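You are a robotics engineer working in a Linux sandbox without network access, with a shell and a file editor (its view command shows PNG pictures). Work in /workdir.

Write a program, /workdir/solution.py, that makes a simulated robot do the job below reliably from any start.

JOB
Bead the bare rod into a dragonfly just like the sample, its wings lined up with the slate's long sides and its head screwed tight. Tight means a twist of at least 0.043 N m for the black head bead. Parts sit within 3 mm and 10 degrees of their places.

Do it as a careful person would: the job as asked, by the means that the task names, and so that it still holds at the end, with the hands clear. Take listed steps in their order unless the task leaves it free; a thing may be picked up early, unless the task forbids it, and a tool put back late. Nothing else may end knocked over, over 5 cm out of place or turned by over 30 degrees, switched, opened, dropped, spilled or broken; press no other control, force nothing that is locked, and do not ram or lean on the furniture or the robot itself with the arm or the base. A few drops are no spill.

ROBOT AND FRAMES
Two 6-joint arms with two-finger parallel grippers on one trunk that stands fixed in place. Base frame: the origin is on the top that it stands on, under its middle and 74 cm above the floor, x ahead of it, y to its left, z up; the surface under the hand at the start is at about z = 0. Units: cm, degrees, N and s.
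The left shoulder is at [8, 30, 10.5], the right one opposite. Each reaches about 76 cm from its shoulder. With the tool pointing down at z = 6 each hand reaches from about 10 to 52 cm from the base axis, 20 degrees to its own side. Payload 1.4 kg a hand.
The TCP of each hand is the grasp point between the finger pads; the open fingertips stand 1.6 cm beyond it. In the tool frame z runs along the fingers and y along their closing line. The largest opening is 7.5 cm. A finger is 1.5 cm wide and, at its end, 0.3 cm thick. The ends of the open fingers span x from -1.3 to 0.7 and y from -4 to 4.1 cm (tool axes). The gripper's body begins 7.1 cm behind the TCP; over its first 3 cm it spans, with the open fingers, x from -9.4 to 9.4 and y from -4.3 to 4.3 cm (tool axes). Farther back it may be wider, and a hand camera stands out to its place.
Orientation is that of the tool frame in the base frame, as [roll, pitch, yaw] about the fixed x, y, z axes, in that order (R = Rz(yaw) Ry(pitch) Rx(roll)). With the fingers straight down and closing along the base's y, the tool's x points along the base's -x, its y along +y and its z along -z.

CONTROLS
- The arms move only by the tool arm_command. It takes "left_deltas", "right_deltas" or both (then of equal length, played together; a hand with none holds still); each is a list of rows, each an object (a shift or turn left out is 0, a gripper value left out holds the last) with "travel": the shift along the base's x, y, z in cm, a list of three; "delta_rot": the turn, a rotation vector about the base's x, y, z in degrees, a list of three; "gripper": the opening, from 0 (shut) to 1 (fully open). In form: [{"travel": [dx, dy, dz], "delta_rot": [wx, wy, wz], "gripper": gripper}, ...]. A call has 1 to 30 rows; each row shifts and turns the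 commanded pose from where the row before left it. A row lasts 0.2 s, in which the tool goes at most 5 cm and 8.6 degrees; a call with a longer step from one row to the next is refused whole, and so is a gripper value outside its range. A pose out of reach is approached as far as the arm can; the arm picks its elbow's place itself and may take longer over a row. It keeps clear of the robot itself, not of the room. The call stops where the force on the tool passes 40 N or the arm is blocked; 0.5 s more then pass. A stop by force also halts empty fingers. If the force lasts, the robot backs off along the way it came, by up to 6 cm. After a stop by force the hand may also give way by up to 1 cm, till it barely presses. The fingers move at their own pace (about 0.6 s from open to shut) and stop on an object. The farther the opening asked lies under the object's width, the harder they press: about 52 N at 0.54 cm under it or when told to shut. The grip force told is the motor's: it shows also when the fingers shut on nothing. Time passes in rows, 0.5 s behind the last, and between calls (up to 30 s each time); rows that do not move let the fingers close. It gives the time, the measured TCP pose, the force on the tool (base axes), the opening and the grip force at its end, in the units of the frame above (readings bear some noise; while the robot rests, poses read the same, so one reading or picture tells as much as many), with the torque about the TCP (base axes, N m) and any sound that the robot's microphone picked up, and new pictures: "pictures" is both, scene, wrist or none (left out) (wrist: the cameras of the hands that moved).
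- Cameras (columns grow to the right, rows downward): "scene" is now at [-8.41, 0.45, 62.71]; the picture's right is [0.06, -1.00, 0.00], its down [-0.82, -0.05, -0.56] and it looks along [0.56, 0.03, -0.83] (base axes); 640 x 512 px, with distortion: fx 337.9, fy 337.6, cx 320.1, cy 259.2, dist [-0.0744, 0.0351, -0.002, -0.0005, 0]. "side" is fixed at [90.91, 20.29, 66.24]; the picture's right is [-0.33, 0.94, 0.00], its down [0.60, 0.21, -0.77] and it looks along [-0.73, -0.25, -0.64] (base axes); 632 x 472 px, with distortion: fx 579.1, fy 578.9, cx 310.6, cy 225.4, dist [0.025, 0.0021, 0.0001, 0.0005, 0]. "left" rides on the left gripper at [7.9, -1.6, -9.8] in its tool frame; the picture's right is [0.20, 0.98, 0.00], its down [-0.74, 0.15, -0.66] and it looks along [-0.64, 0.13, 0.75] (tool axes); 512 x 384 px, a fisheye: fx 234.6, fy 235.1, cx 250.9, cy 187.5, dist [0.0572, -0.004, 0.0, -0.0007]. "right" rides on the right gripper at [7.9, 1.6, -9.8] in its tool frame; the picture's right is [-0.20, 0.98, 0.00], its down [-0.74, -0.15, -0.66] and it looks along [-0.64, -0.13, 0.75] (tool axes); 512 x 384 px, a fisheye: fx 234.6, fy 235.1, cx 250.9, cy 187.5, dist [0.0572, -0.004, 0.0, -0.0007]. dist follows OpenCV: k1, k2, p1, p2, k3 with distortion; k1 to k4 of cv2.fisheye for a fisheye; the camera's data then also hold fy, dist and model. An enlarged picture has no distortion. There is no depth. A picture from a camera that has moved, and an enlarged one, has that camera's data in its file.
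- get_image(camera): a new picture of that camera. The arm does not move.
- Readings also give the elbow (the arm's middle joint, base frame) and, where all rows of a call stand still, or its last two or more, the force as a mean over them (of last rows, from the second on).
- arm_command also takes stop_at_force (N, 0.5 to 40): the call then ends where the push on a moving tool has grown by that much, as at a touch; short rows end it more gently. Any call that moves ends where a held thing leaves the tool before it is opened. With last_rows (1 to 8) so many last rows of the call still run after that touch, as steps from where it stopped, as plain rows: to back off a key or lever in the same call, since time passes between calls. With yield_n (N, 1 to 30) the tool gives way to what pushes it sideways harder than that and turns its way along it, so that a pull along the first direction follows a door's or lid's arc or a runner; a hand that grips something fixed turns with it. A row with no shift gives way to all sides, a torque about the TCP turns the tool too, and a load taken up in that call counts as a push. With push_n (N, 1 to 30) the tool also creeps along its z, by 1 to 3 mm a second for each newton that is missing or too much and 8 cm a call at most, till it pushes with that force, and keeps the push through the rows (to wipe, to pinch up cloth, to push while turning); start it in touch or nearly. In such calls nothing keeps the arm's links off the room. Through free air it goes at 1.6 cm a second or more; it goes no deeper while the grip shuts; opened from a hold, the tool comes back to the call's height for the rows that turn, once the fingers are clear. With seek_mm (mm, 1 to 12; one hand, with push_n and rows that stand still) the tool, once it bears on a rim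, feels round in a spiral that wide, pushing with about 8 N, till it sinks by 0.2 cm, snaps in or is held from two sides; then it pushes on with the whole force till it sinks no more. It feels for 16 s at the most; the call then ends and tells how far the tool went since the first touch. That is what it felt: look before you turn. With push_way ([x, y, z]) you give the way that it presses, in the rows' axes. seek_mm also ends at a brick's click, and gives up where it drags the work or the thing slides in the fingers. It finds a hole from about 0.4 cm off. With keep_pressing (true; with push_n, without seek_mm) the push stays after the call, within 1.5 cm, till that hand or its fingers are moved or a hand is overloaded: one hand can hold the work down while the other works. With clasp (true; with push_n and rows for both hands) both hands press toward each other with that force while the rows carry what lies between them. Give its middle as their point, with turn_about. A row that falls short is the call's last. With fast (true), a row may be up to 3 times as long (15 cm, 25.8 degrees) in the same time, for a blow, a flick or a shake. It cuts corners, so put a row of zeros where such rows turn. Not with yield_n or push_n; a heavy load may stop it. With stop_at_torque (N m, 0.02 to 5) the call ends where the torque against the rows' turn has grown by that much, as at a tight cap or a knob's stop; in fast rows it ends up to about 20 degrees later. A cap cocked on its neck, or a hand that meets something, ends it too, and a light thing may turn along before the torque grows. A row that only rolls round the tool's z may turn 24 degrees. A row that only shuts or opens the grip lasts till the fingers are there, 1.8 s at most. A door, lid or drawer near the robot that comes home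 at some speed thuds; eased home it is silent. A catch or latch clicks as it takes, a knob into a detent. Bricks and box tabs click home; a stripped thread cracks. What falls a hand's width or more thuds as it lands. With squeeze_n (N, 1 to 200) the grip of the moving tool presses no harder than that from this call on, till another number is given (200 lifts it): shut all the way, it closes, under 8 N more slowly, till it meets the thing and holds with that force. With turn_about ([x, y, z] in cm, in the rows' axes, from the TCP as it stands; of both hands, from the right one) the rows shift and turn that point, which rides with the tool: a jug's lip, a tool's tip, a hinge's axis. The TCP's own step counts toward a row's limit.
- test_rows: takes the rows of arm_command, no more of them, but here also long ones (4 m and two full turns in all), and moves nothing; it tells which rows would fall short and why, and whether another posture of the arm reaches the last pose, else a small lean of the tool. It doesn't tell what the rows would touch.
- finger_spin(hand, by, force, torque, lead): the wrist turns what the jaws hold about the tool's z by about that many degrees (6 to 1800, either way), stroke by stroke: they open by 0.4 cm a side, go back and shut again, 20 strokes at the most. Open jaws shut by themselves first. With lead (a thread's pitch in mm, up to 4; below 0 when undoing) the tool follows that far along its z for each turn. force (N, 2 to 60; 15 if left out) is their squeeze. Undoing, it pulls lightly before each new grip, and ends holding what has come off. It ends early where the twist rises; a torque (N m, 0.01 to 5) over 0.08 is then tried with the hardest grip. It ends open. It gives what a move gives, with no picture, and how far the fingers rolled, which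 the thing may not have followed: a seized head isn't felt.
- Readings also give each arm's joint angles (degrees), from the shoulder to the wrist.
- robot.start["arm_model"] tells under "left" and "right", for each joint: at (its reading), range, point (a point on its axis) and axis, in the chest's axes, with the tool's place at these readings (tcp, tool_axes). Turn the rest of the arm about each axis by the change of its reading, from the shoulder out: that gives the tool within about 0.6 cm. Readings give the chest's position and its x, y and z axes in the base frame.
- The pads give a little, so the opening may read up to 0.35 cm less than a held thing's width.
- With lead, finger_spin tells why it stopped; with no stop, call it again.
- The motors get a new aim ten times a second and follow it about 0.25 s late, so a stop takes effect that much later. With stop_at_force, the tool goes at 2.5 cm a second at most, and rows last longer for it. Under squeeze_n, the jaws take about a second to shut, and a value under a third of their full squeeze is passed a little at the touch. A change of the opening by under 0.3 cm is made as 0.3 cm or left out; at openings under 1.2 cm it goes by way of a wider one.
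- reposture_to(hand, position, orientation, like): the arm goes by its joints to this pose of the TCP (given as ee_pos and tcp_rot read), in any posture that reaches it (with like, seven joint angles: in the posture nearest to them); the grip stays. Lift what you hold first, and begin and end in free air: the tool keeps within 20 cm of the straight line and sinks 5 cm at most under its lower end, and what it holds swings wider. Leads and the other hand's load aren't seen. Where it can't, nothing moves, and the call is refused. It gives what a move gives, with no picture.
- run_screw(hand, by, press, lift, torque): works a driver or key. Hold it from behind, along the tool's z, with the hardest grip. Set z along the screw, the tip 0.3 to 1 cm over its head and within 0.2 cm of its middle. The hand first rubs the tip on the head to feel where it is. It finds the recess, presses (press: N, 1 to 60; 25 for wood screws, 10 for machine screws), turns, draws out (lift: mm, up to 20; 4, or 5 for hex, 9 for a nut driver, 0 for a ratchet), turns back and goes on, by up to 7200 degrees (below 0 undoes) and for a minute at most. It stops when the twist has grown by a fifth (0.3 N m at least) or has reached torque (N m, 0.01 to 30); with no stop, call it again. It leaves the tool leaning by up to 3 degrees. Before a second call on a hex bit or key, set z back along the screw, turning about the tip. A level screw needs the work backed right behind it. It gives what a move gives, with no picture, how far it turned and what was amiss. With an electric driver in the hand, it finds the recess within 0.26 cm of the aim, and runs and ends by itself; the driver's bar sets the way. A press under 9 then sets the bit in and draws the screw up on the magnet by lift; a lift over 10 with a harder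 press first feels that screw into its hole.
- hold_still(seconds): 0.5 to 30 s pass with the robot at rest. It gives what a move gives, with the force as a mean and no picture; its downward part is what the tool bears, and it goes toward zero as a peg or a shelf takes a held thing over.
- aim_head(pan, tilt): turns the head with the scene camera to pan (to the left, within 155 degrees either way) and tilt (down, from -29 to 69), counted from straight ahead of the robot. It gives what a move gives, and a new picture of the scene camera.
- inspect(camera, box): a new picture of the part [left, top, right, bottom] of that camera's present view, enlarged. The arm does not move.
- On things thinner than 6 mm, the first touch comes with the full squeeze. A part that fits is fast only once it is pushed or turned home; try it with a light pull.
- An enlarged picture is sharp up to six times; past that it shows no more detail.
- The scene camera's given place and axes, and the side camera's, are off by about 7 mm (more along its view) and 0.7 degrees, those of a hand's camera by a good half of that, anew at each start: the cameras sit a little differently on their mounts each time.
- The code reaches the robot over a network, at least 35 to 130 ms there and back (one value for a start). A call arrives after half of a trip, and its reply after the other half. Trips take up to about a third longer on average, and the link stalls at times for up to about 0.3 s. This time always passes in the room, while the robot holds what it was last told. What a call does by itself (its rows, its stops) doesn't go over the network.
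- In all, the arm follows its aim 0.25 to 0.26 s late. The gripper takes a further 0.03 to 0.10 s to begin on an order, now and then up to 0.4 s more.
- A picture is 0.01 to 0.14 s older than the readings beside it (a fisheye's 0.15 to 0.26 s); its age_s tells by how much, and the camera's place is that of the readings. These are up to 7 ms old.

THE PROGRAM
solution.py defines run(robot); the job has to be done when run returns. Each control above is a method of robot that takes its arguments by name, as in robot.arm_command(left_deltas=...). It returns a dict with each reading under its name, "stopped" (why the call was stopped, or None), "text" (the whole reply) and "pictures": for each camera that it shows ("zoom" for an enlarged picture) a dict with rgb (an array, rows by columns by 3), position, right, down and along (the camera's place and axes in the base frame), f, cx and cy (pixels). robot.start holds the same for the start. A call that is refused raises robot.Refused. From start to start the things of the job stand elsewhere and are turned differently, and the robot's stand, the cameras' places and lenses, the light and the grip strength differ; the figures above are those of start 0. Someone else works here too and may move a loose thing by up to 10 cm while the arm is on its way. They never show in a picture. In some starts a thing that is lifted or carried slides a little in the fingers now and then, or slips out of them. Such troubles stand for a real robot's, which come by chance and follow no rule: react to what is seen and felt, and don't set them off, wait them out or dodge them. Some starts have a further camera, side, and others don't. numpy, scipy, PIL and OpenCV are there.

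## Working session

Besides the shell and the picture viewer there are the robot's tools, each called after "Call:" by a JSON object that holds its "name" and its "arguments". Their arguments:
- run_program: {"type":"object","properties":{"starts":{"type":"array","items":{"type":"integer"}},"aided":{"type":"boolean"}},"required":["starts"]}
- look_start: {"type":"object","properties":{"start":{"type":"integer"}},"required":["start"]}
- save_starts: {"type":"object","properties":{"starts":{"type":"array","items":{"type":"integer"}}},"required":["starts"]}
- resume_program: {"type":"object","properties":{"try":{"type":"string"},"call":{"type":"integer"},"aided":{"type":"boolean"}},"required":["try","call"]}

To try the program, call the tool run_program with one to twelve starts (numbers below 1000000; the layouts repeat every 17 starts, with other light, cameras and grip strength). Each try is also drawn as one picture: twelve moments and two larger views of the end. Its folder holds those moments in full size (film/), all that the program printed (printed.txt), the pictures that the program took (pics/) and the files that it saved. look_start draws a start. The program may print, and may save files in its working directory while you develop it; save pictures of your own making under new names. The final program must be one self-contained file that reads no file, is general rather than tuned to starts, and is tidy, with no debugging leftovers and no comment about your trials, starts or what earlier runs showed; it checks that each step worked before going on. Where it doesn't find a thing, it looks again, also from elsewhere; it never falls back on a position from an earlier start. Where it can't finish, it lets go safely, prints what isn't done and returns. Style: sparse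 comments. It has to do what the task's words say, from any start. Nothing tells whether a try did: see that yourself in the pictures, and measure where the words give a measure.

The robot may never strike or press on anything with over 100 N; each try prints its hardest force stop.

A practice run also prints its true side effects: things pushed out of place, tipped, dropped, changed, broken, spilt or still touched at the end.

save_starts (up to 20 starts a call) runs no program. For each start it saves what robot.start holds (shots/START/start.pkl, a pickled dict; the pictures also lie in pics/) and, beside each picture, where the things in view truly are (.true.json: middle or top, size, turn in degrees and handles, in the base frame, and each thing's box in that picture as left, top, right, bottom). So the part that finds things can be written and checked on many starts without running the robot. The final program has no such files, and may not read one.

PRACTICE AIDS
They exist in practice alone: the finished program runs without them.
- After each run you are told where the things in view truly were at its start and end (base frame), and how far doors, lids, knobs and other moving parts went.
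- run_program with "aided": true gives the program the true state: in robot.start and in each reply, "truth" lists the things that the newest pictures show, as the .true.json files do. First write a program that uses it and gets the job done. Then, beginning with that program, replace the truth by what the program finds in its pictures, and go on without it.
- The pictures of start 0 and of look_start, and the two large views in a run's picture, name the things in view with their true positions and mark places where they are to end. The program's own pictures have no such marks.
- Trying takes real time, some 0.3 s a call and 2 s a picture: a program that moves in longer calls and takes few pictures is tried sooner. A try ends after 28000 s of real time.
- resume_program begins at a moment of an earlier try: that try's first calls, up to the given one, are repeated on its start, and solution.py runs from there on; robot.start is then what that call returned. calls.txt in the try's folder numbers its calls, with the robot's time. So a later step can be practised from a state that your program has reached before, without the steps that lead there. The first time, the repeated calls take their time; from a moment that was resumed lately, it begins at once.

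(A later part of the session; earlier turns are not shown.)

```bash
cd /workdir && cat src/g_grasp.py src/h_thread.py
```

```text
# ---------------------------------------------------------------- picking parts up and setting them down

GRIP_POINT = np.array([0.25, 0, 1.28])
TILTS = (-32, -22, -10, 0, 12, 22, 28, 35, 40, 44, 47, 50)
SQUEEZE = 12


@dataclass
class Grasp:
    cost: float
    arm: Arm
    part: Part
    pose: Pose
    opening: float
    hover: np.ndarray


def aimed(place, azimuth, tilt, point=GRIP_POINT):
    """The tool's pose that has its point at that place."""
    R = attitude(azimuth, tilt)
    return Pose(place - R @ point, R)


def hover_over(arm, pose):
    return pose.shifted(3.5 * Z - 1.5 * heading(arm.bearing_of(pose.p)))


def lowest_point(part):
    return min(part.pose.out(solid.points)[:, 2].min() for solid in (part.shape, *part.shape.blades))


def lowest_finger(pose, opening):
    balls = finger_balls(opening)
    return np.min(pose.out(balls[:, :3])[:, 2] - balls[:, 3])


def way_up(shape, R):
    """A part's axes in the tool's frame; a plain bead may as well count as upside down."""
    if shape is HEAD or shape.blades or R[:, 2] @ attitude(0, 10)[2] > 0:
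        return R
    return R * [1, -1, -1]


def handling_cost(arm, shape, R, slate, grace=0):
    """How awkward a part is that has these axes in the tool's frame. Under 6 it can be threaded as it is."""
    x, y, z = up = way_up(shape, R)[:, 2]
    tilt, askew = np.degrees(np.arctan2(-x, -z)), np.degrees(np.arcsin(min(1, abs(y))))
    least = np.interp(arm.distance_of(slate.p), [40, 49, 58], [27, 37, 49])  # what the wrist needs over the rod
    if askew < 10 + grace and least - grace < tilt < 58 + grace:
        swing = abs(wrap(bearing(slate.R[:, 0]) - arm.bearing_of(slate.p), 180)) if shape.blades else 0
        return ((tilt - max(38, least + 5)) / 13) ** 2 + min(2.5, (swing / 35) ** 2)
    return 7 + min(angle(up, attitude(0, t)[2]) for t in (-30, -10, 10, 30, 48)) / 8


def plan_grasps(bench, arm, part, attitudes, count):
    shape, axis, plans = part.shape, part.pose.R[:, 2], []
    bottom = part.pose.out(shape.points)[:, 2].min()
    for R in attitudes:
        askew, slope = abs(angle(R[:, 1], axis) - 90), abs(angle(R[:, 1], Z) - 90)
        askew = min(askew, 90 - askew if shape.height > shape.radius else 90)
        if askew > slope + 21 or (shape.blades and abs(R[:, 1] @ part.pose.R[:, 0]) > 0.2):
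            continue
        cost = slope / 4 + askew / 5 + (wrap(bearing(-R[:, 0] + R[:, 2]) - arm.bearing_of(part.pose.p)) / 50) ** 2
        cost += handling_cost(arm, shape, R.T @ part.pose.R, bench.stand) + 6 * max(0, R[2, 0] + 0.4)
        cost += (arm.bearing_of(part.pose.p) / 60) ** 2
        for spare, extra in ((1.7, 0), (0.8, 1.5)) if slope < 5 else ((1.0, 0),):
            pose, opening = Pose(part.pose.p - R @ GRIP_POINT, R), 2 * shape.radius + spare
            rise = bottom + (0.28 if slope < 5 else 0.05) - lowest_finger(pose, opening)
            plans.append((cost + extra, pose.shifted(Z * max(0, rise)), opening))
    if not plans:
        return []
    costs, poses, openings = map(np.array, zip(*plans))
    q, ok = arm.solve([*poses, *(hover_over(arm, pose) for pose in poses)])
    q, floors, things, grasps = q.reshape(2, -1, 6), bench.floors(), bench.things(part, count), []
    for opening in set(openings[ok.reshape(2, -1).all(0)]):
        chosen = np.flatnonzero(ok.reshape(2, -1).all(0) & (openings == opening))
        middles, radii = body(arm, q[:, chosen].reshape(-1, 6), opening)
        to_floor, to_things = ((distance_to(some, middles) - radii).reshape(2, len(chosen), -1).min(0) for some in (floors, things))
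        lever = norm(middles[0] - poses[chosen[0]].out(CORNER), axis=1)
        spare = np.minimum(to_things / np.interp(lever, [1, 20], [0.25, 1.3]),
                           np.where((lever < 4) & (to_floor > -0.05), 9, to_floor / 0.7)).min(1)
        total = costs[chosen] + 4 * np.maximum(0, 2 - spare) ** 2 + 0.1 * np.maximum(0, 8 - arm.slack(q[0, chosen])) ** 2
        grasps += [Grasp(cost, arm, part, poses[k], opening, q[1, k]) for cost, k, s in zip(total, chosen, spare) if s > -0.3]
    return grasps


def choose_grasp(bench, part, whim=0.0, count=None):
    """The easiest grasp; one with the jaws aslant only where no level one reaches."""
    line = bearing(part.pose.R[:, 0 if part.shape.blades else 2])
    grasps = []
    for arm in bench.arms:
        ways = [way for way in line + np.arange(0, 360, 10) if abs(wrap(way - arm.bearing_of(part.pose.p))) < 110]
        grasps += plan_grasps(bench, arm, part, [attitude(way, tilt) for way in ways for tilt in TILTS], count)
    for arm in bench.arms:
        if 60 < arm.distance_of(part.pose.p) < 78 and all(grasp.cost > 9 for grasp in grasps):
            rolled = [attitude(arm.bearing_of(part.pose.p) + swing, tilt, side * roll) for swing in range(-30, 31, 10)
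                      for tilt in range(47, 70, 3) for roll in range(10, 61, 10) for side in (1, -1)]
            grasps += plan_grasps(bench, arm, part, rolled, count)
    return min(grasps, key=lambda grasp: grasp.cost + whim * bench.rng.normal(), default=None)


def examine(arm, part):
    """The part's pose as the hovering hand sees it."""
    shape = part.shape
    view = arm.look(part.pose.p, 3)
    pose, score = locate(view, shape, part.pose, 3, 1.2, 5)
    if score > 0.15:
        close = arm.look(pose.p)
        if shape.blades:
            pose, score = locate(close, shape, Pose(pose.p, part.pose.R), 0.5, 1, 5)
            pose, _ = wing_direction(view, shape, pose, np.arange(-40, 41.))
        else:
            fits = {rival: identify(close, rival, Pose(pose.p, part.pose.R), 0.5, 0.7, 5) for rival in rivals(shape)}
            pose, score = fits[shape]
            score *= score > max(fit[1] for fit in fits.values()) - 0.1
    if score < 0.3:
        raise Setback(f'the {full_name(shape)} is not where it was')
    return pose


def close_in(arm, shape, thing, wanted):
    """Brings the jaws round a thing, to the tool pose wanted about its middle. Gives its pose as last seen."""
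    def look():
        view = arm.look(thing.p)
        seen, score = locate(view, shape, thing, 0.8, 0.3, 3, arm.cover(arm.tool.into(thing.p), view.pose.p))
        return Pose(seen.p, thing.R) if score > 0.25 else thing

    for attempt in range(3):
        goal = arm.raised(wanted.shifted(thing.p), 0.9)
        if norm(goal.p - arm.tool.p) > 1.3:
            arm.glide(goal.shifted(0.3 * Z))
        arm.settle(goal, 0.2, 0.3, 3)
        thing = look()
        miss = arm.tool.out(CORNER) - wanted.shifted(thing.p).out(CORNER)
        if norm(miss - miss[2] * arm.rise()) < 0.27:
            break
    arm.sink_to(wanted.shifted(thing.p).out(CORNER)[2])
    return look()


def pick(bench, grasp):
    """Takes the part. False where a close look shows it lying otherwise than thought."""
    arm, part, shape = grasp.arm, grasp.part, grasp.part.shape
    bench.travel(arm, grasp.hover, grasp.opening)
    thing = examine(arm, part)
    if not (shape is HEAD or shape.blades) and thing.R[:, 2] @ part.pose.R[:, 2] < 0:
        thing = Pose(thing.p, thing.R * [1, -1, -1])
    if max(angle(thing.R.T, part.pose.R.T)[[0, 2] if shape.blades else [2]]) > 20:
        part.pose = at_rest(Pose(part.pose.p, thing.R))
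        if not shape.blades:
            part.pose = part.pose.shifted(Z * (floor_under(bench.board, part.pose.p) - lowest_point(part)))
        return False
    if part.surveyed and not shape.blades and shape is not HEAD and max(angle(part.pose.R[:, 2], Z), angle(thing.R[:, 2], Z)) < 9:
        local = arm.tool.inverse() @ thing
        arm.learn(thing, part.pose)
        thing = arm.tool @ local
    thing, wanted = at_rest(thing), grasp.pose.shifted(-part.pose.p)
    if shape.blades:
        wanted = wanted.turned(turn(Z * wrap(bearing(thing.R[:, 0]) - bearing(part.pose.R[:, 0]))), 0 * Z)
    thing = close_in(arm, shape, thing, wanted)
    held = arm.tool.inverse() @ thing
    arm.grip(0, SQUEEZE)
    bench.parts.remove(part)
    arm.load = Part(shape, Pose(held.p * [1, 0, 1], way_up(shape, held.R)))
    arm.glide(arm.tool.shifted(Z * 1.5), 0.7)
    arm.glide(hover_over(arm, arm.tool))
    look_at_load(arm)
    return True


def look_at_load(arm):
    """Checks that the part is still held, and whether it has slid or turned."""
    shape = arm.load.shape
    if arm.width < 0.6:
        arm.load = None
        raise Setback(f'the {full_name(shape)} is not in the fingers')
    guess = arm.tool @ arm.load.pose
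    view = arm.look(guess.p, 4.5 if shape.blades else 6)
    seen, score = locate(view, shape.whole, guess, 0.8, 0.2, 4 if shape.blades else 6, arm.cover(arm.load.pose.p, view.pose.p))
    if score > 0.25:
        R = seen.R if shape.blades or angle(seen.R[:, 2], guess.R[:, 2]) > 12 else guess.R
        arm.load.pose = arm.tool.inverse() @ Pose(seen.p, R)


def free_spots(bench, arm, shape):
    spots = np.dstack(np.meshgrid(np.arange(14, 60, 2.), np.arange(-30, 31, 2.), 0)).reshape(-1, 3)
    spots[:, 2] = floor_under(bench.board, spots)
    room = np.minimum(distance_to(bench.things(), spots + Z),
                      np.abs(outside(*past_edges(bench.board, spots).T)))
    wanted = 7 if shape.blades else 4.5
    cost = 3 * np.maximum(0, wanted - room) + np.abs(arm.distance_of(spots) - 33) / 5 + np.abs(spots[:, 1]) / 15
    return spots[np.argsort(cost + bench.rng.random(len(cost)))[:8]]


def set_down(bench, arm):
    """Puts the load on a free spot near by, as upright as the hand can turn it."""
    load, plans = arm.load, []
    for rank, spot in enumerate(free_spots(bench, arm, load.shape)):
        for swing in range(-90, 91, 30):
            for tilt in TILTS:
                R = attitude(arm.bearing_of(spot) + swing, tilt)
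                pose = Pose(spot - R @ load.pose.p, R)
                low = min(lowest_point(Part(load.shape, pose @ load.pose)), lowest_finger(pose, arm.width))
                cost = angle(R @ load.pose.R[:, 2], Z) / 4 + (swing / 50) ** 2 + rank / 5
                plans.append((cost, pose.shifted(Z * (spot[2] - low))))
    costs, poses = zip(*plans)
    q, ok = arm.solve([*poses, *(pose.shifted(3 * Z) for pose in poses)])
    ok &= (clearance(arm, q, 4, bench.things(), load) > 1.5) & (clearance(arm, q, 4, bench.floors()) > -0.01)
    costs = np.where(ok.reshape(2, -1).all(0), costs, np.inf)
    best = costs.argmin()
    if not np.isfinite(costs[best]):
        raise Setback(f'there is no free spot for the {full_name(load.shape)}')
    bench.travel(arm, q[len(poses) + best])
    look_at_load(arm)
    arm.glide(poses[best].shifted(0.7 * Z), 0.8)
    touch_down(arm, 2.5)
    arm.sink(-0.1)
    pose = poses[best] @ load.pose
    if angle(pose.R[:, 2], Z) < 35:
        pose = pose.turned(turn_between(pose.R[:, 2], Z), pose.p)
    bench.parts.append(Part(load.shape, at_rest(pose), surveyed=False))
    let_go(arm)


def touch_down(arm, depth):
    """Lowers the hand by the shoulder, in small steps, until something bears it."""
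    top, boost = arm.tool.p[2], 0
    while top - arm.tool.p[2] < depth and boost < 0.5:
        before = arm.tool.p[2]
        arm.sink(0.4, boost)
        boost += 0.3 * (before - arm.tool.p[2] < 0.15)
    return boost > 0.5


def let_go(arm):
    arm.load = None
    arm.grip(arm.width + 1.6, SQUEEZE)
    arm.glide(arm.tool.shifted(3.5 * Z))
# ---------------------------------------------------------------- threading


def watch(bench, arm, way=None):
    """Brings the arm's camera level with the rod's tip, looking about that way."""
    tip = bench.stand.p + Z * ROD_LENGTH
    way = arm.bearing_of(tip) + 14 * arm.side if way is None else way
    poses = [Pose(tip - distance * heading(azimuth) + 2.5 * Z, attitude(azimuth, tilt))
             for azimuth in way + arm.side * np.array([0, -10, 10, -20, 20, -30, -45])
             for distance in (14, 12, 17) for tilt in (45, 52, 60, 70)]
    q, ok = arm.solve(poses)
    room = np.where(ok, clearance(arm, q, FULL_OPENING, bench.floors() + bench.things()), -9)
    if room.max() < 1.5:
        raise Setback(f'the {arm.name} hand has no place to watch the rod from')
    best = np.minimum(room, 3).argmax()
    if norm(arm.tool.p - poses[best].p) > 2 or not arm.watching:
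        bench.travel(arm, q[best], FULL_OPENING)
        arm.watching = True


def free_rod(bench):
    return rod_shape(np.clip(ROD_LENGTH - sum(shape.height for shape in bench.order[:bench.done]), THREAD_LENGTH, 3.5))


def find_tip(bench, arm):
    """Where little of the rod is bare, the top bead leads to it."""
    rod, tip = free_rod(bench), bench.tip(arm)
    shape, guess, depth_spread = rod, Pose(tip, np.eye(3)), 0.3
    if rod.height < 3:
        beads = [part for part in bench.stack(arm)[:bench.done] if not part.shape.blades]
        bead = max(beads[-2:], key=lambda part: part.shape.radius)
        shape, guess, depth_spread = bead.shape, bead.pose, 0.7
    seen, score = locate(arm.look(tip - Z, 3), shape, guess, 3, depth_spread, 4)
    if score > 0.45 and shape is rod:
        ray = unit(arm.lens.pose.into(seen.p))
        arm.learn(seen, guess.shifted(-arm.rod_offset), depth_weight=0)
        camera = arm.tool @ arm.mount
        seen.p = camera.out(ray * norm(guess.p - camera.p))
    if score > 0.3:
        arm.rod_offset += seen.p - guess.p
    return score > 0.3


def mouth_of(load):
    return load.pose.out([0, 0, -load.shape.height / 2])


def over_rod(bench, arm, yaw, gap):
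    """The tool's pose that holds the load upright, turned to yaw, that far over the tip."""
    return Pose(bench.tip(arm) + Z * (gap + arm.load.shape.height / 2), turn(Z * yaw)) @ arm.load.pose.inverse()


def choose_yaw(bench, arm):
    """How to turn the load over the rod, and the posture for it; None where the arm can't."""
    shape, yaws = arm.load.shape, np.arange(0, 360, 2.)
    poses = [over_rod(bench, arm, yaw, gap) for gap in (0.8, 3) for yaw in yaws]
    q, ok = arm.chain.solve(poses, tolerance=0.6)
    (low, high), ok = q.reshape(2, -1, 6), ok[:len(yaws)]
    swings = wrap(np.array([bearing(pose.R[:, 2]) for pose in poses[:len(yaws)]]) - arm.bearing_of(bench.stand.p))
    costs = np.abs(swings - 12 * (1 if shape is HEAD else arm.side)) / 10
    if shape.blades:
        costs += np.abs(wrap(yaws - bearing(bench.stand.R[:, 0]), 180))
    room = clearance(arm, high, 4, bench.things())
    best = (costs + 20 * np.maximum(0, 2 - room) + 3 * np.maximum(0, 2 - arm.slack(low)) + 1000 * ~ok).argmin()
    if not ok[best] or room[best] < 0.8:
        return None
    return yaws[best], arm.nearest(poses[len(yaws) + best], mouth_of(arm.load))


def look_at_tip(bench, seer, shape):
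    return seer.look(bench.tip(seer) + 0.5 * Z, 4 if shape.blades else 5 if seer.load else 6)


def see_load(arm, seer, view, shift=0):
    """The arm's load in the seer's view, or None."""
    shape, guess = arm.load.shape, (arm.tool @ arm.load.pose).shifted(seer.rod_offset - arm.rod_offset + shift)
    spreads = (0.5, 0.15, 3) if seer is arm else (1.4, 1.2, (3, 8, 3)) if shape.blades else (1.4, 0.15, 5)
    seen, score = locate(view, shape.whole, guess, *spreads, arm.cover(arm.load.pose.p, view.pose.p))
    return Part(shape, seen) if score > 0.22 else None


def measure_gap(bench, arm):
    """From the rod's tip to the mouth of the load, as both hands' cameras see it; None where they don't."""
    rod, load, axes, offsets = free_rod(bench), arm.load, [], []
    for seer in (arm, bench.other(arm)):
        view = look_at_tip(bench, seer, load.shape)
        tip, score = locate(view, rod, Pose(bench.tip(seer), np.eye(3)), min(1, rod.height / 1.5), 0.3, 4)
        if score < 0.25:
            return None
        shift = (tip.p - bench.tip(seer)) * (seer is not arm)
        seen = see_load(arm, seer, view, shift) or seer is arm and Part(load.shape, arm.tool @ load.pose)
        if not seen:
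            return None
        seer.rod_offset += shift
        sight = tip.p - view.pose.p
        across = unit(np.cross(sight, Z))
        for axis in [across] if seer is arm else [across, unit(np.cross(across, sight))]:
            axes.append(axis)
            offsets.append(axis @ unit(mouth_of(seen) - view.pose.p) * norm(sight))
    gap = np.linalg.solve(axes, offsets)
    note_lean(arm, seen.pose, tip.R[:, 2] if rod.height > 1.5 else Z, sight)
    arm.rod_offset += arm.tool.out(mouth_of(load)) - gap - bench.tip(arm)
    return gap


def note_lean(arm, seen, upright, sight):
    """Where the load is seen to have turned about the jaws' line, its pose in the hand follows."""
    believed, sight = (arm.tool @ arm.load.pose).R[:, 2], unit(sight)
    share = sight @ arm.tool.R[:, 1]
    lean = sight @ (turn_of(turn_between(upright, seen.R[:, 2])) - turn_of(turn_between(Z, believed)))
    if abs(lean) > 5 and abs(share) > 0.5:
        arm.load.pose = arm.load.pose.turned(turn(Y * 0.7 * lean / share), arm.load.pose.p)


def slide_on(bench, arm, gap):
    """Lowers the load over the tip, and tells whether the other hand sees it well down."""
    watcher = bench.other(arm)
    depth, enough = (0.3, -0.05) if arm.load.shape is HEAD else (0.8, 0.45)
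    for boost in (0, 0.2):
        arm.sink(gap + depth, boost)
        seen = see_load(arm, watcher, look_at_tip(bench, watcher, arm.load.shape))
        gap = (mouth_of(seen) - bench.tip(watcher) if seen else arm.tool.out(mouth_of(arm.load)) - bench.tip(arm))[2]
        if gap < -enough:
            return True
    arm.sink(gap - 1)
    return False


def thread(bench, arm, yaw, posture):
    """Sets the load on the rod's tip."""
    watcher = bench.other(arm)
    way = bearing(arm.chain.pose(posture).R[:, 2]) + (72 if arm.load.shape.blades else 58) * arm.side
    if clearance(arm, posture, arm.width, [], arm.load, (watcher, watcher.q))[0] < 3:
        watch(bench, watcher, way)
    bench.travel(arm, posture)
    watch(bench, watcher, way)
    if np.abs(arm.q - posture).max() > 5:
        bench.travel(arm, posture, make_way=False)
    gap, blind = None, 0
    for attempt in range(14):
        if gap is None:
            look_at_load(arm)
            blind += 1
            if blind > 5 or not find_tip(bench, watcher):
                break
            find_tip(bench, arm)
            arm.glide(over_rod(bench, arm, yaw, 1.2))
        gap = measure_gap(bench, arm)
        if gap is None:
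            yaw += 3 * blind * (-1) ** blind
            continue
        mouth = mouth_of(arm.load)
        slant = arm.rise(mouth)
        if norm((gap - slant * (gap[2] + 0.15))[:2]) > 0.12 + 0.008 * attempt or gap[2] > 1:
            arm.settle(arm.raised(over_rod(bench, arm, yaw, -0.15), 0.75, mouth), 0.09, 0.25, 4, mouth)
        elif slide_on(bench, arm, gap[2]):
            return
        else:
            gap = None
    raise Setback(f'the {full_name(arm.load.shape)} could not be lined up with the rod')


def shows_threaded(bench, arm):
    part = bench.stack(arm)[bench.done]
    view = arm.look(part.pose.p, 4 if part.shape.blades else 5)
    if part.shape.blades:
        part.pose, _ = wing_direction(view, part.shape, part.pose)
    seen, score = locate(view, part.shape.whole, part.pose, 1.2, 0.5, 3)
    return score > (0.25 if part.shape.blades else 0.4) and abs(seen.p[2] - part.pose.p[2] - 0.4 * (part.shape is HEAD)) < 0.6


def is_threaded(bench, arm):
    """Whether the next part is seen in its place on the rod, by that hand or else by the other."""
    for seer in (arm, bench.other(arm)):
        if not seer.watching:
            watch(bench, seer)
        if shows_threaded(bench, seer):
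            return True
    return False
```

```bash
cd /workdir && cat src/i_finish.py src/j_run.py; cat exp/trace.py
```

```text
# ---------------------------------------------------------------- lining the wings up

COMB_RADIUS = 3.3


def wing_errors(bench):
    """For each pair of wings on the rod, its angle to the slate's long sides."""
    view, errors = bench.look_at_stand(), {}
    for part in bench.stack()[:bench.done]:
        if part.shape.blades:
            pose, fit = wing_direction(view, part.shape, part.pose, np.arange(-90, 90.))
            if fit < 0.2:
                raise Setback(f'the {full_name(part.shape)} are not to be seen on the rod')
            errors[part.shape] = bearing(bench.stand.R.T @ pose.R[:, 0])
    return errors


def astride(hub, azimuth, tilt, back=0):
    """The tool's pose with its fingers on both sides of the near blade."""
    height = hub.shape.blades[0].points[:, 2].mean() - 0.2
    return aimed(hub.pose.p - (COMB_RADIUS + back) * heading(azimuth) + Z * (height + 0.3 * back), azimuth, tilt, CORNER)


def comb(bench, shape, error, bias):
    """Leads the near blade round between the open fingers, and closes them until it has no play."""
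    hub, plans = next(part for part in bench.stack() if part.shape is shape), []
    things = [part for part in bench.things() if norm((part.pose.p - hub.pose.p)[:2]) > 1]
    for arm in bench.arms:
        for line in bearing(hub.pose.R[:, 0]) + bias + np.array([0, 180]):
            for tilt in (55, 62):
                azimuths = line + np.linspace(error - np.clip(error, -15, 15), 0, 8)
                q, ok = arm.solve([astride(hub, azimuths[0], tilt, 4.5), *(astride(hub, a, tilt) for a in azimuths)])
                room = min(3, clearance(arm, q, FULL_OPENING, things).min()) if ok.all() else -9
                plans.append((room + min(arm.slack(q).min(), 40) / 100, arm, tilt, azimuths, q[0]))
    room, arm, tilt, azimuths, posture = max(plans, key=lambda plan: plan[0])
    if room < 1:
        raise Setback(f'the {full_name(shape)} are out of reach')
    bench.travel(arm, posture, FULL_OPENING)
    for back in (4.5, 0):
        if not find_tip(bench, arm):
            raise Setback('the rod is not where it was')
        if back:
            arm.follow(arm.solve([astride(hub, a, tilt).shifted(arm.rod_offset) for a in azimuths], arm.q)[0], 1)
    arm.settle(astride(hub, azimuths[-1], tilt).shifted(arm.rod_offset), 0.08, 0.3, 3)
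    for opening in (3, 1.5, 0.45, 3):
        arm.grip(opening, 4)
    arm.glide(astride(hub, azimuths[-1], tilt, 6).shifted(arm.rod_offset), 1)


def line_up_wings(bench):
    biases = {}
    for attempt in range(8):
        errors = wing_errors(bench)
        astray = [shape for shape in errors if abs(errors[shape]) > 4.5 + 0.4 * attempt]
        if not astray:
            return
        shape = astray[0]
        biases[shape] = np.clip(biases[shape] - 0.6 * errors[shape], -8, 8) if shape in biases else 0
        comb(bench, shape, errors[shape], biases[shape])
    raise Setback('the wings could not be lined up')


# ---------------------------------------------------------------- screwing the head on

THREAD_TURNS = 6


def widest_stroke(bench, arm, other_posture):
    """The tilt and the falling azimuths of the longest clockwise stroke that the hand has room for."""
    middle, other = bench.stack()[-1].pose.p + Z * THREAD_LENGTH, (bench.other(arm), other_posture)
    azimuths, strokes = arm.bearing_of(middle) + np.arange(50, -51, -5), []
    things = [part for part in bench.things() if norm((part.pose.p - middle)[:2]) > 1]
    for tilt in (35, 40, 45, 50):
        q, ok = arm.solve([aimed(middle, azimuth, tilt) for azimuth in azimuths])
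        ok &= (arm.slack(q) > 2) & (clearance(arm, q, 4, things, None, other) > 2)
        strokes += [(tilt, azimuths[run]) for run in np.split(np.arange(len(ok)), np.flatnonzero(np.diff(ok)) + 1) if ok[run[0]]]
    return max(strokes, key=lambda stroke: len(stroke[1]) - stroke[0] / 4, default=(0, []))


class Screwing:
    """One hand that turns the head stroke by stroke, by circling it."""

    def __init__(self, bench, arm):
        self.bench, self.arm = bench, arm
        self.tilt, self.azimuths = widest_stroke(bench, arm, bench.other(arm).q)
        if len(self.azimuths) < 5:
            raise Setback(f'the {arm.name} hand has no room to turn the head')
        self.marks, self.middles = np.linspace(self.azimuths[-1], self.azimuths[0], 4), []
        middle = bench.stack(arm)[-1].pose.p + Z * THREAD_LENGTH / 2
        bench.travel(arm, arm.nearest(aimed(middle + 2.5 * Z - heading(self.marks[0]), self.marks[0], self.tilt)), 4)
        middle = self.find_head(middle, 2.5).p
        for mark in self.marks:
            arm.glide(aimed(middle + 0.2 * Z, mark, self.tilt))
            head = self.find_head(middle, 1)
            middle = head.p
            self.middles.append(middle)
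        self.phase, self.lead = bearing(head.R[:, 0]), np.zeros(3)
        self.middles = np.array(self.middles)  # the readings put the head at another place for each azimuth

    def find_head(self, middle, reach):
        view = self.arm.look(middle, 3 if reach > 1 else 6)
        hidden = self.arm.cover(self.arm.tool.into(middle), view.pose.p)
        seen, score = locate(view, HEAD, Pose(middle, np.eye(3)), reach, 0.5 * reach, 3, None if reach > 1 else hidden)
        if score < 0.35:
            raise Setback('the head is not on the rod')
        return seen

    def circle(self, azimuths, point, lead=0, **options):
        middles = np.stack([np.interp(azimuths, self.marks, column) for column in self.middles.T], 1)
        points = np.linspace(point, point + lead, len(azimuths))
        path, _ = self.arm.solve([aimed(m, a, self.tilt, p) for m, a, p in zip(middles, azimuths, points)], self.arm.q)
        return self.arm.follow(path, **options)

    def stroke(self, squeeze, span=100, **options):
        """Turns the fingers with the head by up to span, and brings them back. Gives how far they turned."""
        arm = self.arm
        miss = arm.tool.into(self.middles[-1]) - GRIP_POINT
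        self.lead = np.clip(self.lead - 0.6 * miss, -0.5, 0.5)
        if np.any(np.abs(miss) > [0.25, 0.15, 0.25]):
            arm.settle(aimed(self.middles[-1], self.azimuths[0], self.tilt), 0.17, 0.2, 2, GRIP_POINT)
        point, start = arm.tool.into(self.middles[-1]) * [1, 0, 1], bearing(arm.tool.R[:, 2])
        arm.grip(0, squeeze)
        if arm.width < 1.5:
            raise Setback('the fingers missed the head')
        self.circle(self.azimuths[1:span // 5 + 1], point, **options)
        turned = wrap(start - bearing(arm.tool.R[:, 2]))
        self.twist = arm.torque[2]
        arm.grip(3.6, SQUEEZE)
        self.circle(np.linspace(self.azimuths[0] - turned, self.azimuths[0], 12)[1:], GRIP_POINT, self.lead)
        head, phase = self.find_head(self.middles[-1], 1), self.phase
        self.middles += head.p - self.middles[-1]
        self.phase = bearing(head.R[:, 0])
        return turned, wrap(self.phase - phase, 360 / BELT_DOTS)


def start_thread(bench, arm):
    """Gives the head its first turn before the fingers let go of it."""
    middle = arm.tool.out(arm.load.pose.p)
    path, ok = arm.solve([arm.tool.turned(turn(-Z * a), middle) for a in range(5, 41, 5)], arm.q)
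    other = bench.other(arm)
    ok &= clearance(arm, path, 4, stacked(bench.sample, bench.order) + FIXTURES, None, (other, other.q)) > 1.5
    if ok[0]:
        arm.follow(path[np.logical_and.accumulate(ok)])
    let_go(arm)


def plan_hold(bench, arm):
    """The pose in which the shut fingers press on the slate, with the most room left for the other hand."""
    spots = [bench.stand.out([x, y, 0]) for x in (-3.3, -1.7, 0, 1.7, 3.3) for y in (-2.5, 0, 2.5) if np.hypot(x, y) > 2.4]
    turns = [attitude(arm.bearing_of(bench.stand.p) + swing, tilt, roll)
             for swing in range(-45, 46, 15) for tilt in (40, 48, 56) for roll in (0, 45, 90, -45, -90)]
    poses = [Pose(spot - R @ CORNER, R) for spot in spots for R in turns]
    q, ok = arm.solve(poses)
    middles, radii = body(arm, q, 0)
    lever = norm(middles[0] - poses[0].out(CORNER), axis=1)
    around = bench.floors() + [part for part in bench.things() if part.pose is not bench.stand]
    room = np.where(ok, ((distance_to(around, middles) - radii) / np.interp(lever, [1, 20], [0.7, 1.3])).min(1), -9)
    chosen = [k for k in np.argsort(-room)[:60] if room[k] > 1]
    spans = [len(widest_stroke(bench, bench.other(arm), q[k])[1]) for k in chosen]
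    merits = [min(span, 12) / 4 + min(room[k], 2.5) - norm(poses[k].out(CORNER) - bench.stand.p) / 3 for k, span in zip(chosen, spans)]
    return (max(merits), poses[chosen[np.argmax(merits)]]) if chosen else (0, None)


def hold_slate(bench, arm, pose):
    back = 3.5 * Z - 2 * pose.R[:, 2] * [1, 1, 0]
    bench.travel(arm, arm.nearest(pose.shifted(back)), 4)
    foot = bench.stack()[0]
    seen, score = locate(arm.look(foot.pose.p, 3), foot.shape, foot.pose, 2.5, 1.2, 4)
    if score < 0.3:
        raise Setback('the stand is not where it was')
    arm.grip(0)
    arm.glide(pose.shifted(seen.p - foot.pose.p + 1.5 * Z))
    arm.glide(pose.shifted(seen.p - foot.pose.p + 0.2 * Z), 0.7)
    arm.press_down(8)


def screw_tight(bench):
    bench.look_at_stand()
    (merit, pose), holder = max(((plan_hold(bench, arm), arm) for arm in bench.arms),
                                key=lambda plan: plan[0][0] + plan[1].distance_of(bench.stand.p) / 20)
    if pose is None:
        raise Setback('no hand has room to hold the slate')
    hold_slate(bench, holder, pose)
    screwing = Screwing(bench, bench.other(holder))
    still = 0
    while bench.turned < 360 * (THREAD_TURNS + 2) and still < 3:
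        turned, slip = screwing.stroke(3, 90)
        bench.turned += turned
        still = (still + 1) * (abs(slip) < 1.5)
    for squeeze in (4, 4, 6, 6, 8, 8, 12, 16, 24, 36, 50):
        screwing.stroke(squeeze, 40)
    for arm in bench.arms:
        arm.glide(hover_over(arm, arm.tool))
# ---------------------------------------------------------------- the job


def fetch(bench, shape, whim):
    """Picks such a part up, and gives the arm that holds it."""
    if not any(part.shape is shape for part in bench.parts):
        bench.search_by_hand(shape)
    for _ in range(4):
        parts = sorted((part for part in bench.parts if part.shape is shape), key=lambda part: -part.score)
        grasps = [choose_grasp(bench, part, whim) for part in parts[:bench.order[bench.done:].count(shape)]]
        if not any(grasps):
            raise Setback(f'the {full_name(shape)} is out of reach')
        grasp = max(filter(None, grasps), key=lambda g: g.cost)
        if pick(bench, grasp):
            return grasp.arm
    raise Setback(f'it is not clear how the {full_name(shape)} lies')


def add_part(bench, whim):
    shape = bench.order[bench.done]
    for _ in range(5):
        arm = fetch(bench, shape, whim)
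        choice = handling_cost(arm, shape, arm.load.pose.R, bench.stand, 5) < 7 and choose_yaw(bench, arm)
        if choice:
            break
        set_down(bench, arm)
    else:
        raise Setback(f'the {full_name(shape)} could not be stood up')
    thread(bench, arm, *choice)
    if shape is HEAD:
        start_thread(bench, arm)
    else:
        let_go(arm)
    if not is_threaded(bench, bench.other(arm)):
        raise Setback(f'the {full_name(shape)} did not go on the rod')
    bench.done += 1


def get_acquainted(bench):
    """Each hand learns its errors from the bare stand, and has its say on what the sample is made of."""
    for arm in bench.arms:
        watch(bench, arm)
        slate, score = locate(arm.look(bench.stand.p, 2.5), SLATE, bench.stand, 4, 2, 5)
        if score > 0.2:
            arm.learn(slate, bench.stand, (4 * X, 4 * Y, -4 * X, -4 * Y), 0.5)
        if not find_tip(bench, arm):
            raise Setback('the rod is not where it was')
        view = arm.look(bench.sample.p + Z * ROD_LENGTH / 2, 2)
        bench.readings.append(read_stack(view, Pose(locate(view, SLATE, bench.sample, 2, 1, 3)[0].p, bench.sample.R)))
    votes = [(sum(fit for other, fit in bench.readings if other == order), order) for order, _ in bench.readings]
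    vote, order = max(votes, key=lambda vote: vote[0])
    if vote < 0.3:
        raise Setback('the sample could not be read')
    bench.order = order


def free_hands(bench):
    for arm in bench.arms:
        if arm.load and arm.width > 0.6:
            set_down(bench, arm)
        arm.load = None


def work(bench, whim):
    free_hands(bench)
    bench.survey()
    if not bench.order:
        get_acquainted(bench)
    elif bench.done < len(bench.order) and is_threaded(bench, bench.arms[0]):
        bench.done += 1
    while bench.done < len(bench.order):
        if bench.done and bench.order[bench.done - 1].blades:
            line_up_wings(bench)
        add_part(bench, whim)
        whim = 0
    screw_tight(bench)
    line_up_wings(bench)


def run(robot):
    bench, failures = Bench(robot), []
    for arm in bench.arms:
        arm.calibrate()
    while len(failures) < 12 and failures.count(bench.done) < 4:
        try:
            work(bench, 0.5 * failures.count(bench.done))
            break
        except Setback as setback:
            print(f'Setback: {setback}.')
            failures.append(bench.done)
    for arm in bench.arms:
        bench.park(arm)
import sys,os,pickle,time,functools
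sys.path.insert(0,'/workdir')
import dbg
from PIL import Image
os.makedirs('dbg',exist_ok=True)
_n=[0];_T=[0,0];_log=open('log.txt','w',buffering=1);_truth={};_B=[None]
def log(*a): print(f'{_T[0]:.0f}#{_T[1]}',*a,file=_log)
def _fmt(x):
    if isinstance(x,Arm):return x.name[0].upper()
    if isinstance(x,Shape):return x.name
    if isinstance(x,Pose):return f'{x.p}z{x.R[:,2]}x{bearing(x.R[:,0]):.0f}'
    if isinstance(x,Part):return f'{x.shape.name}{_fmt(x.pose)}s{x.score:.2f}'
    if isinstance(x,Grasp):return f'G({x.cost:.1f} {x.arm.name[0]} {x.part.shape.name} az{bearing(x.pose.R[:,1])-90:.0f} t{np.degrees(np.arctan2(-x.pose.R[2,0],-x.pose.R[2,2])):.0f} sl{90-angle(x.pose.R[:,1],Z):.0f} w{x.opening:.1f})'
    if isinstance(x,(Bench,View)):return ''
    if isinstance(x,dict):return _fmt(list(x.items()))
    if isinstance(x,float):return f'{x:.2f}'
    if isinstance(x,(tuple,list)):return ' '.join(map(_fmt,x))
    return str(x)
def _trace(name,after=None):
    f=globals().get(name)
    if not f:return
    def g(*a,**k):
        try:r=f(*a,**k)
        except Setback as e: log(name,_fmt(a),'!!',e);raise
        log(name,_fmt(a),'->',_fmt(r),after(*a) if after else '');return r
    globals()[name]=g
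def _pic(name):
    f=globals()[name]
    def g(view,shape,guess,*a):
        pose,score=f(view,shape,guess,*a)
        if getattr(view,'call',None):
            _n[0]+=1;hidden=a[3] if len(a)>3 else None;gp=getattr(guess,'p',guess)
            im=dbg.draw(view,[view.pixels(outline(view,shape,pose,hidden)[0]),view.pixels(gp)],f'#{view.call} {sys._getframe(1).f_code.co_name} {shape.name} {score:.2f} d{norm(pose.p-view.pose.p):.1f}\n{pose.p-gp} {pose.R[:,2]}',flip=view.pose.R[2,1]>0,size=400)
            Image.fromarray(im).save(f'dbg/{view.call:04d}_{_n[0]:03d}_{shape.name}.jpg',quality=88)
            pickle.dump((name,view.call,(view.pose.p,view.pose.R),shape.name+'*'*(bool(shape.blades) and shape.whole is shape),shape.height,(gp,getattr(guess,'R',None)),a[:3],getattr(hidden,'args',None),(pose.p,pose.R),score,sys._getframe(1).f_code.co_name),open('fits.pkl','ab'))
        return pose,score
    globals()[name]=g
_pic('locate');_pic('identify')
_enl=enlarge
def enlarge(*a):
    v=_enl(*a);v.call=_T[1]
    if sys._getframe(1).f_code.co_name!='mosaic':pickle.dump((cv2.imencode('.jpg',(v.rgb[...,::-1]*255+.5).astype(np.uint8),[1,95,cv2.IMWRITE_JPEG_SAMPLING_FACTOR,cv2.IMWRITE_JPEG_SAMPLING_FACTOR_444])[1],v.f,v.centre,v.pose.p,v.pose.R,_truth.get('t')),open(f'dbg/raw{v.call}.pkl','wb'))
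    return v
_cov=Arm.cover
def _cover(self,m,c):
    h=_cov(self,m,c);h.args=(self.tool.p,self.tool.R,self.width,m,c);return h
Arm.cover=_cover
def _true(*names): return 'TRUE '+' | '.join(f"{t['name'].split()[0]} {t['centre']} y{t['yaw']} t{t['tilt']}" for t in _truth.get('t',[]) if any(n in t['name'] for n in names)) if _truth else ''
for _f in 'choose_grasp set_down touch_down slide_on'.split():_trace(_f)
_trace('examine',lambda a,p:_true(p.shape.name))
_trace('close_in',lambda a,s,t,w:f'corner {a.tool.out(CORNER)} miss {a.tool.out(CORNER)-w.out(CORNER)-t.p} err {a.errors.round(1)}')
_trace('look_at_load',lambda a:f'{_fmt(a.load)} w{a.width}')
_trace('find_tip',lambda b,a:a.rod_offset)
_trace('measure_gap',lambda b,a:f'ax{(a.tool@a.load.pose).R[:2,2]} '+_true(a.load.shape.name,'stand'))
_trace('shows_threaded',lambda b,a:_true(b.order[b.done].name,'stand','wing'))
def _save(bench):
    class P(pickle.Pickler):
        def persistent_id(s,o):
            if isinstance(o,_Robot):return 'robot'
            if isinstance(o,np.ndarray) and o.size>1e5:return 'None'
            if isinstance(o,type) and globals().get(o.__name__) is o and o.__name__ in('Bench','Arm','Pose','Part','Chain','View','Shape'):return o.__name__
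            if isinstance(o,Shape) and SHAPES.get(o.name) is o:return 'SHAPES["%s"]'%o.name
            if o is PIN or o is POST:return o.name.upper()
    P(open(f'ck_{_T[1]}.pkl','wb')).dump(bench);log('SAVED',bench.done)
def _load(f,robot):
    class U(pickle.Unpickler):
        def persistent_load(s,i):return eval(i,globals(),{'robot':robot})
    _B[0]=U(open(f,'rb')).load();_T[1]=int(f.split('_')[-1][:-4]);return _B[0]
_trace('add_part',lambda b,w:_save(b))
def _meth(cls,name,after):
    f=getattr(cls,name)
    def g(self,*a,**k):
        r=f(self,*a,**k);log(name,_fmt(a),'->',_fmt(r),after(self));return r
    setattr(cls,name,g)
_meth(Screwing,'stroke',lambda s:f'{s.middles[-1]} tw{s.twist:.2f} f{s.bench.other(s.arm).force} '+_true('head','stand','wing'))
_trace('get_acquainted',lambda b:str([(''.join(s.name[:2] for s in o),round(f,2)) for o,f in b.readings])+str([a.errors for a in b.arms]))
_sk=Arm.sink
def _sink(s,d,b=0):
    z=s.tool.out(CORNER)[2];_sk(s,d,b);log('sink',s.name[0],f'{d:.2f} b{b:.2f} got {z-s.tool.out(CORNER)[2]:.2f} r{s.distance_of(s.tool.p):.0f}',sys._getframe(1).f_code.co_name)
Arm.sink=_sink
_trace('comb');_trace('hold_slate',lambda b,a,p:f'{b.stand.into(a.tool.out(CORNER))} {a.force}');_trace('wing_errors',lambda b:_fmt(b.stand)+_true('wing','stand'))
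_trace('screw_tight',lambda b:_save(b))
_pl=Arm.play;_P=[0]
def _play(self,P,*a,**k):
    _P[0]=np.array(P);return _pl(self,P,*a,**k)
Arm.play=_play
_mo=mosaic
def mosaic(*a):
    v=_mo(*a);pickle.dump((cv2.imencode('.jpg',(v.rgb[...,::-1]*255+.5).astype(np.uint8),[1,95,cv2.IMWRITE_JPEG_SAMPLING_FACTOR,cv2.IMWRITE_JPEG_SAMPLING_FACTOR_444])[1],v.f,v.centre,v.pose.p,v.pose.R,_truth.get('t')),open(f'dbg/raw{_T[1]}.pkl','wb'));return v
_sv=Bench.survey
def _survey(self):
    _B[0]=self;_sv(self);log('survey',_fmt(self.board),_fmt(self.stand),[s.name[:2] for s in self.order],' '.join(f'{p.shape.name}{p.pose.p.round(1)}t{angle(p.pose.R[:,2],Z):.0f}s{p.score:.1f}' for p in self.parts))
Bench.survey=_survey
class _Robot:
    def __init__(s,r):s.r=r;s.start=r.start;s.Refused=r.Refused
    def __getattr__(s,n):
        def f(**k):
            r=getattr(s.r,n)(**k);_T[1]+=1;_T[0]=r.get('time_s',_T[0])
            if r.get('truth') and r.get('pictures'):_truth['t']=r['truth']
            if 'heard:' in r['text']:log('HEARD',r['text'].partition('heard:')[2].partition('\n')[0][:80])
            if 'out of reach' in r['text']:log('REACH',[l for l in r['text'].split('\n') if 'reach' in l],[r.get(h+'_joint angles') for h in('left','right')],_P[0].round().tolist())
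            if r.get('stopped'):log('STOP',r['stopped'][:120])
            return r
        return f
_run=run
def run(robot):
    _run(_Robot(robot));log('end');print('time',_T,'done',_B[0].done)
```

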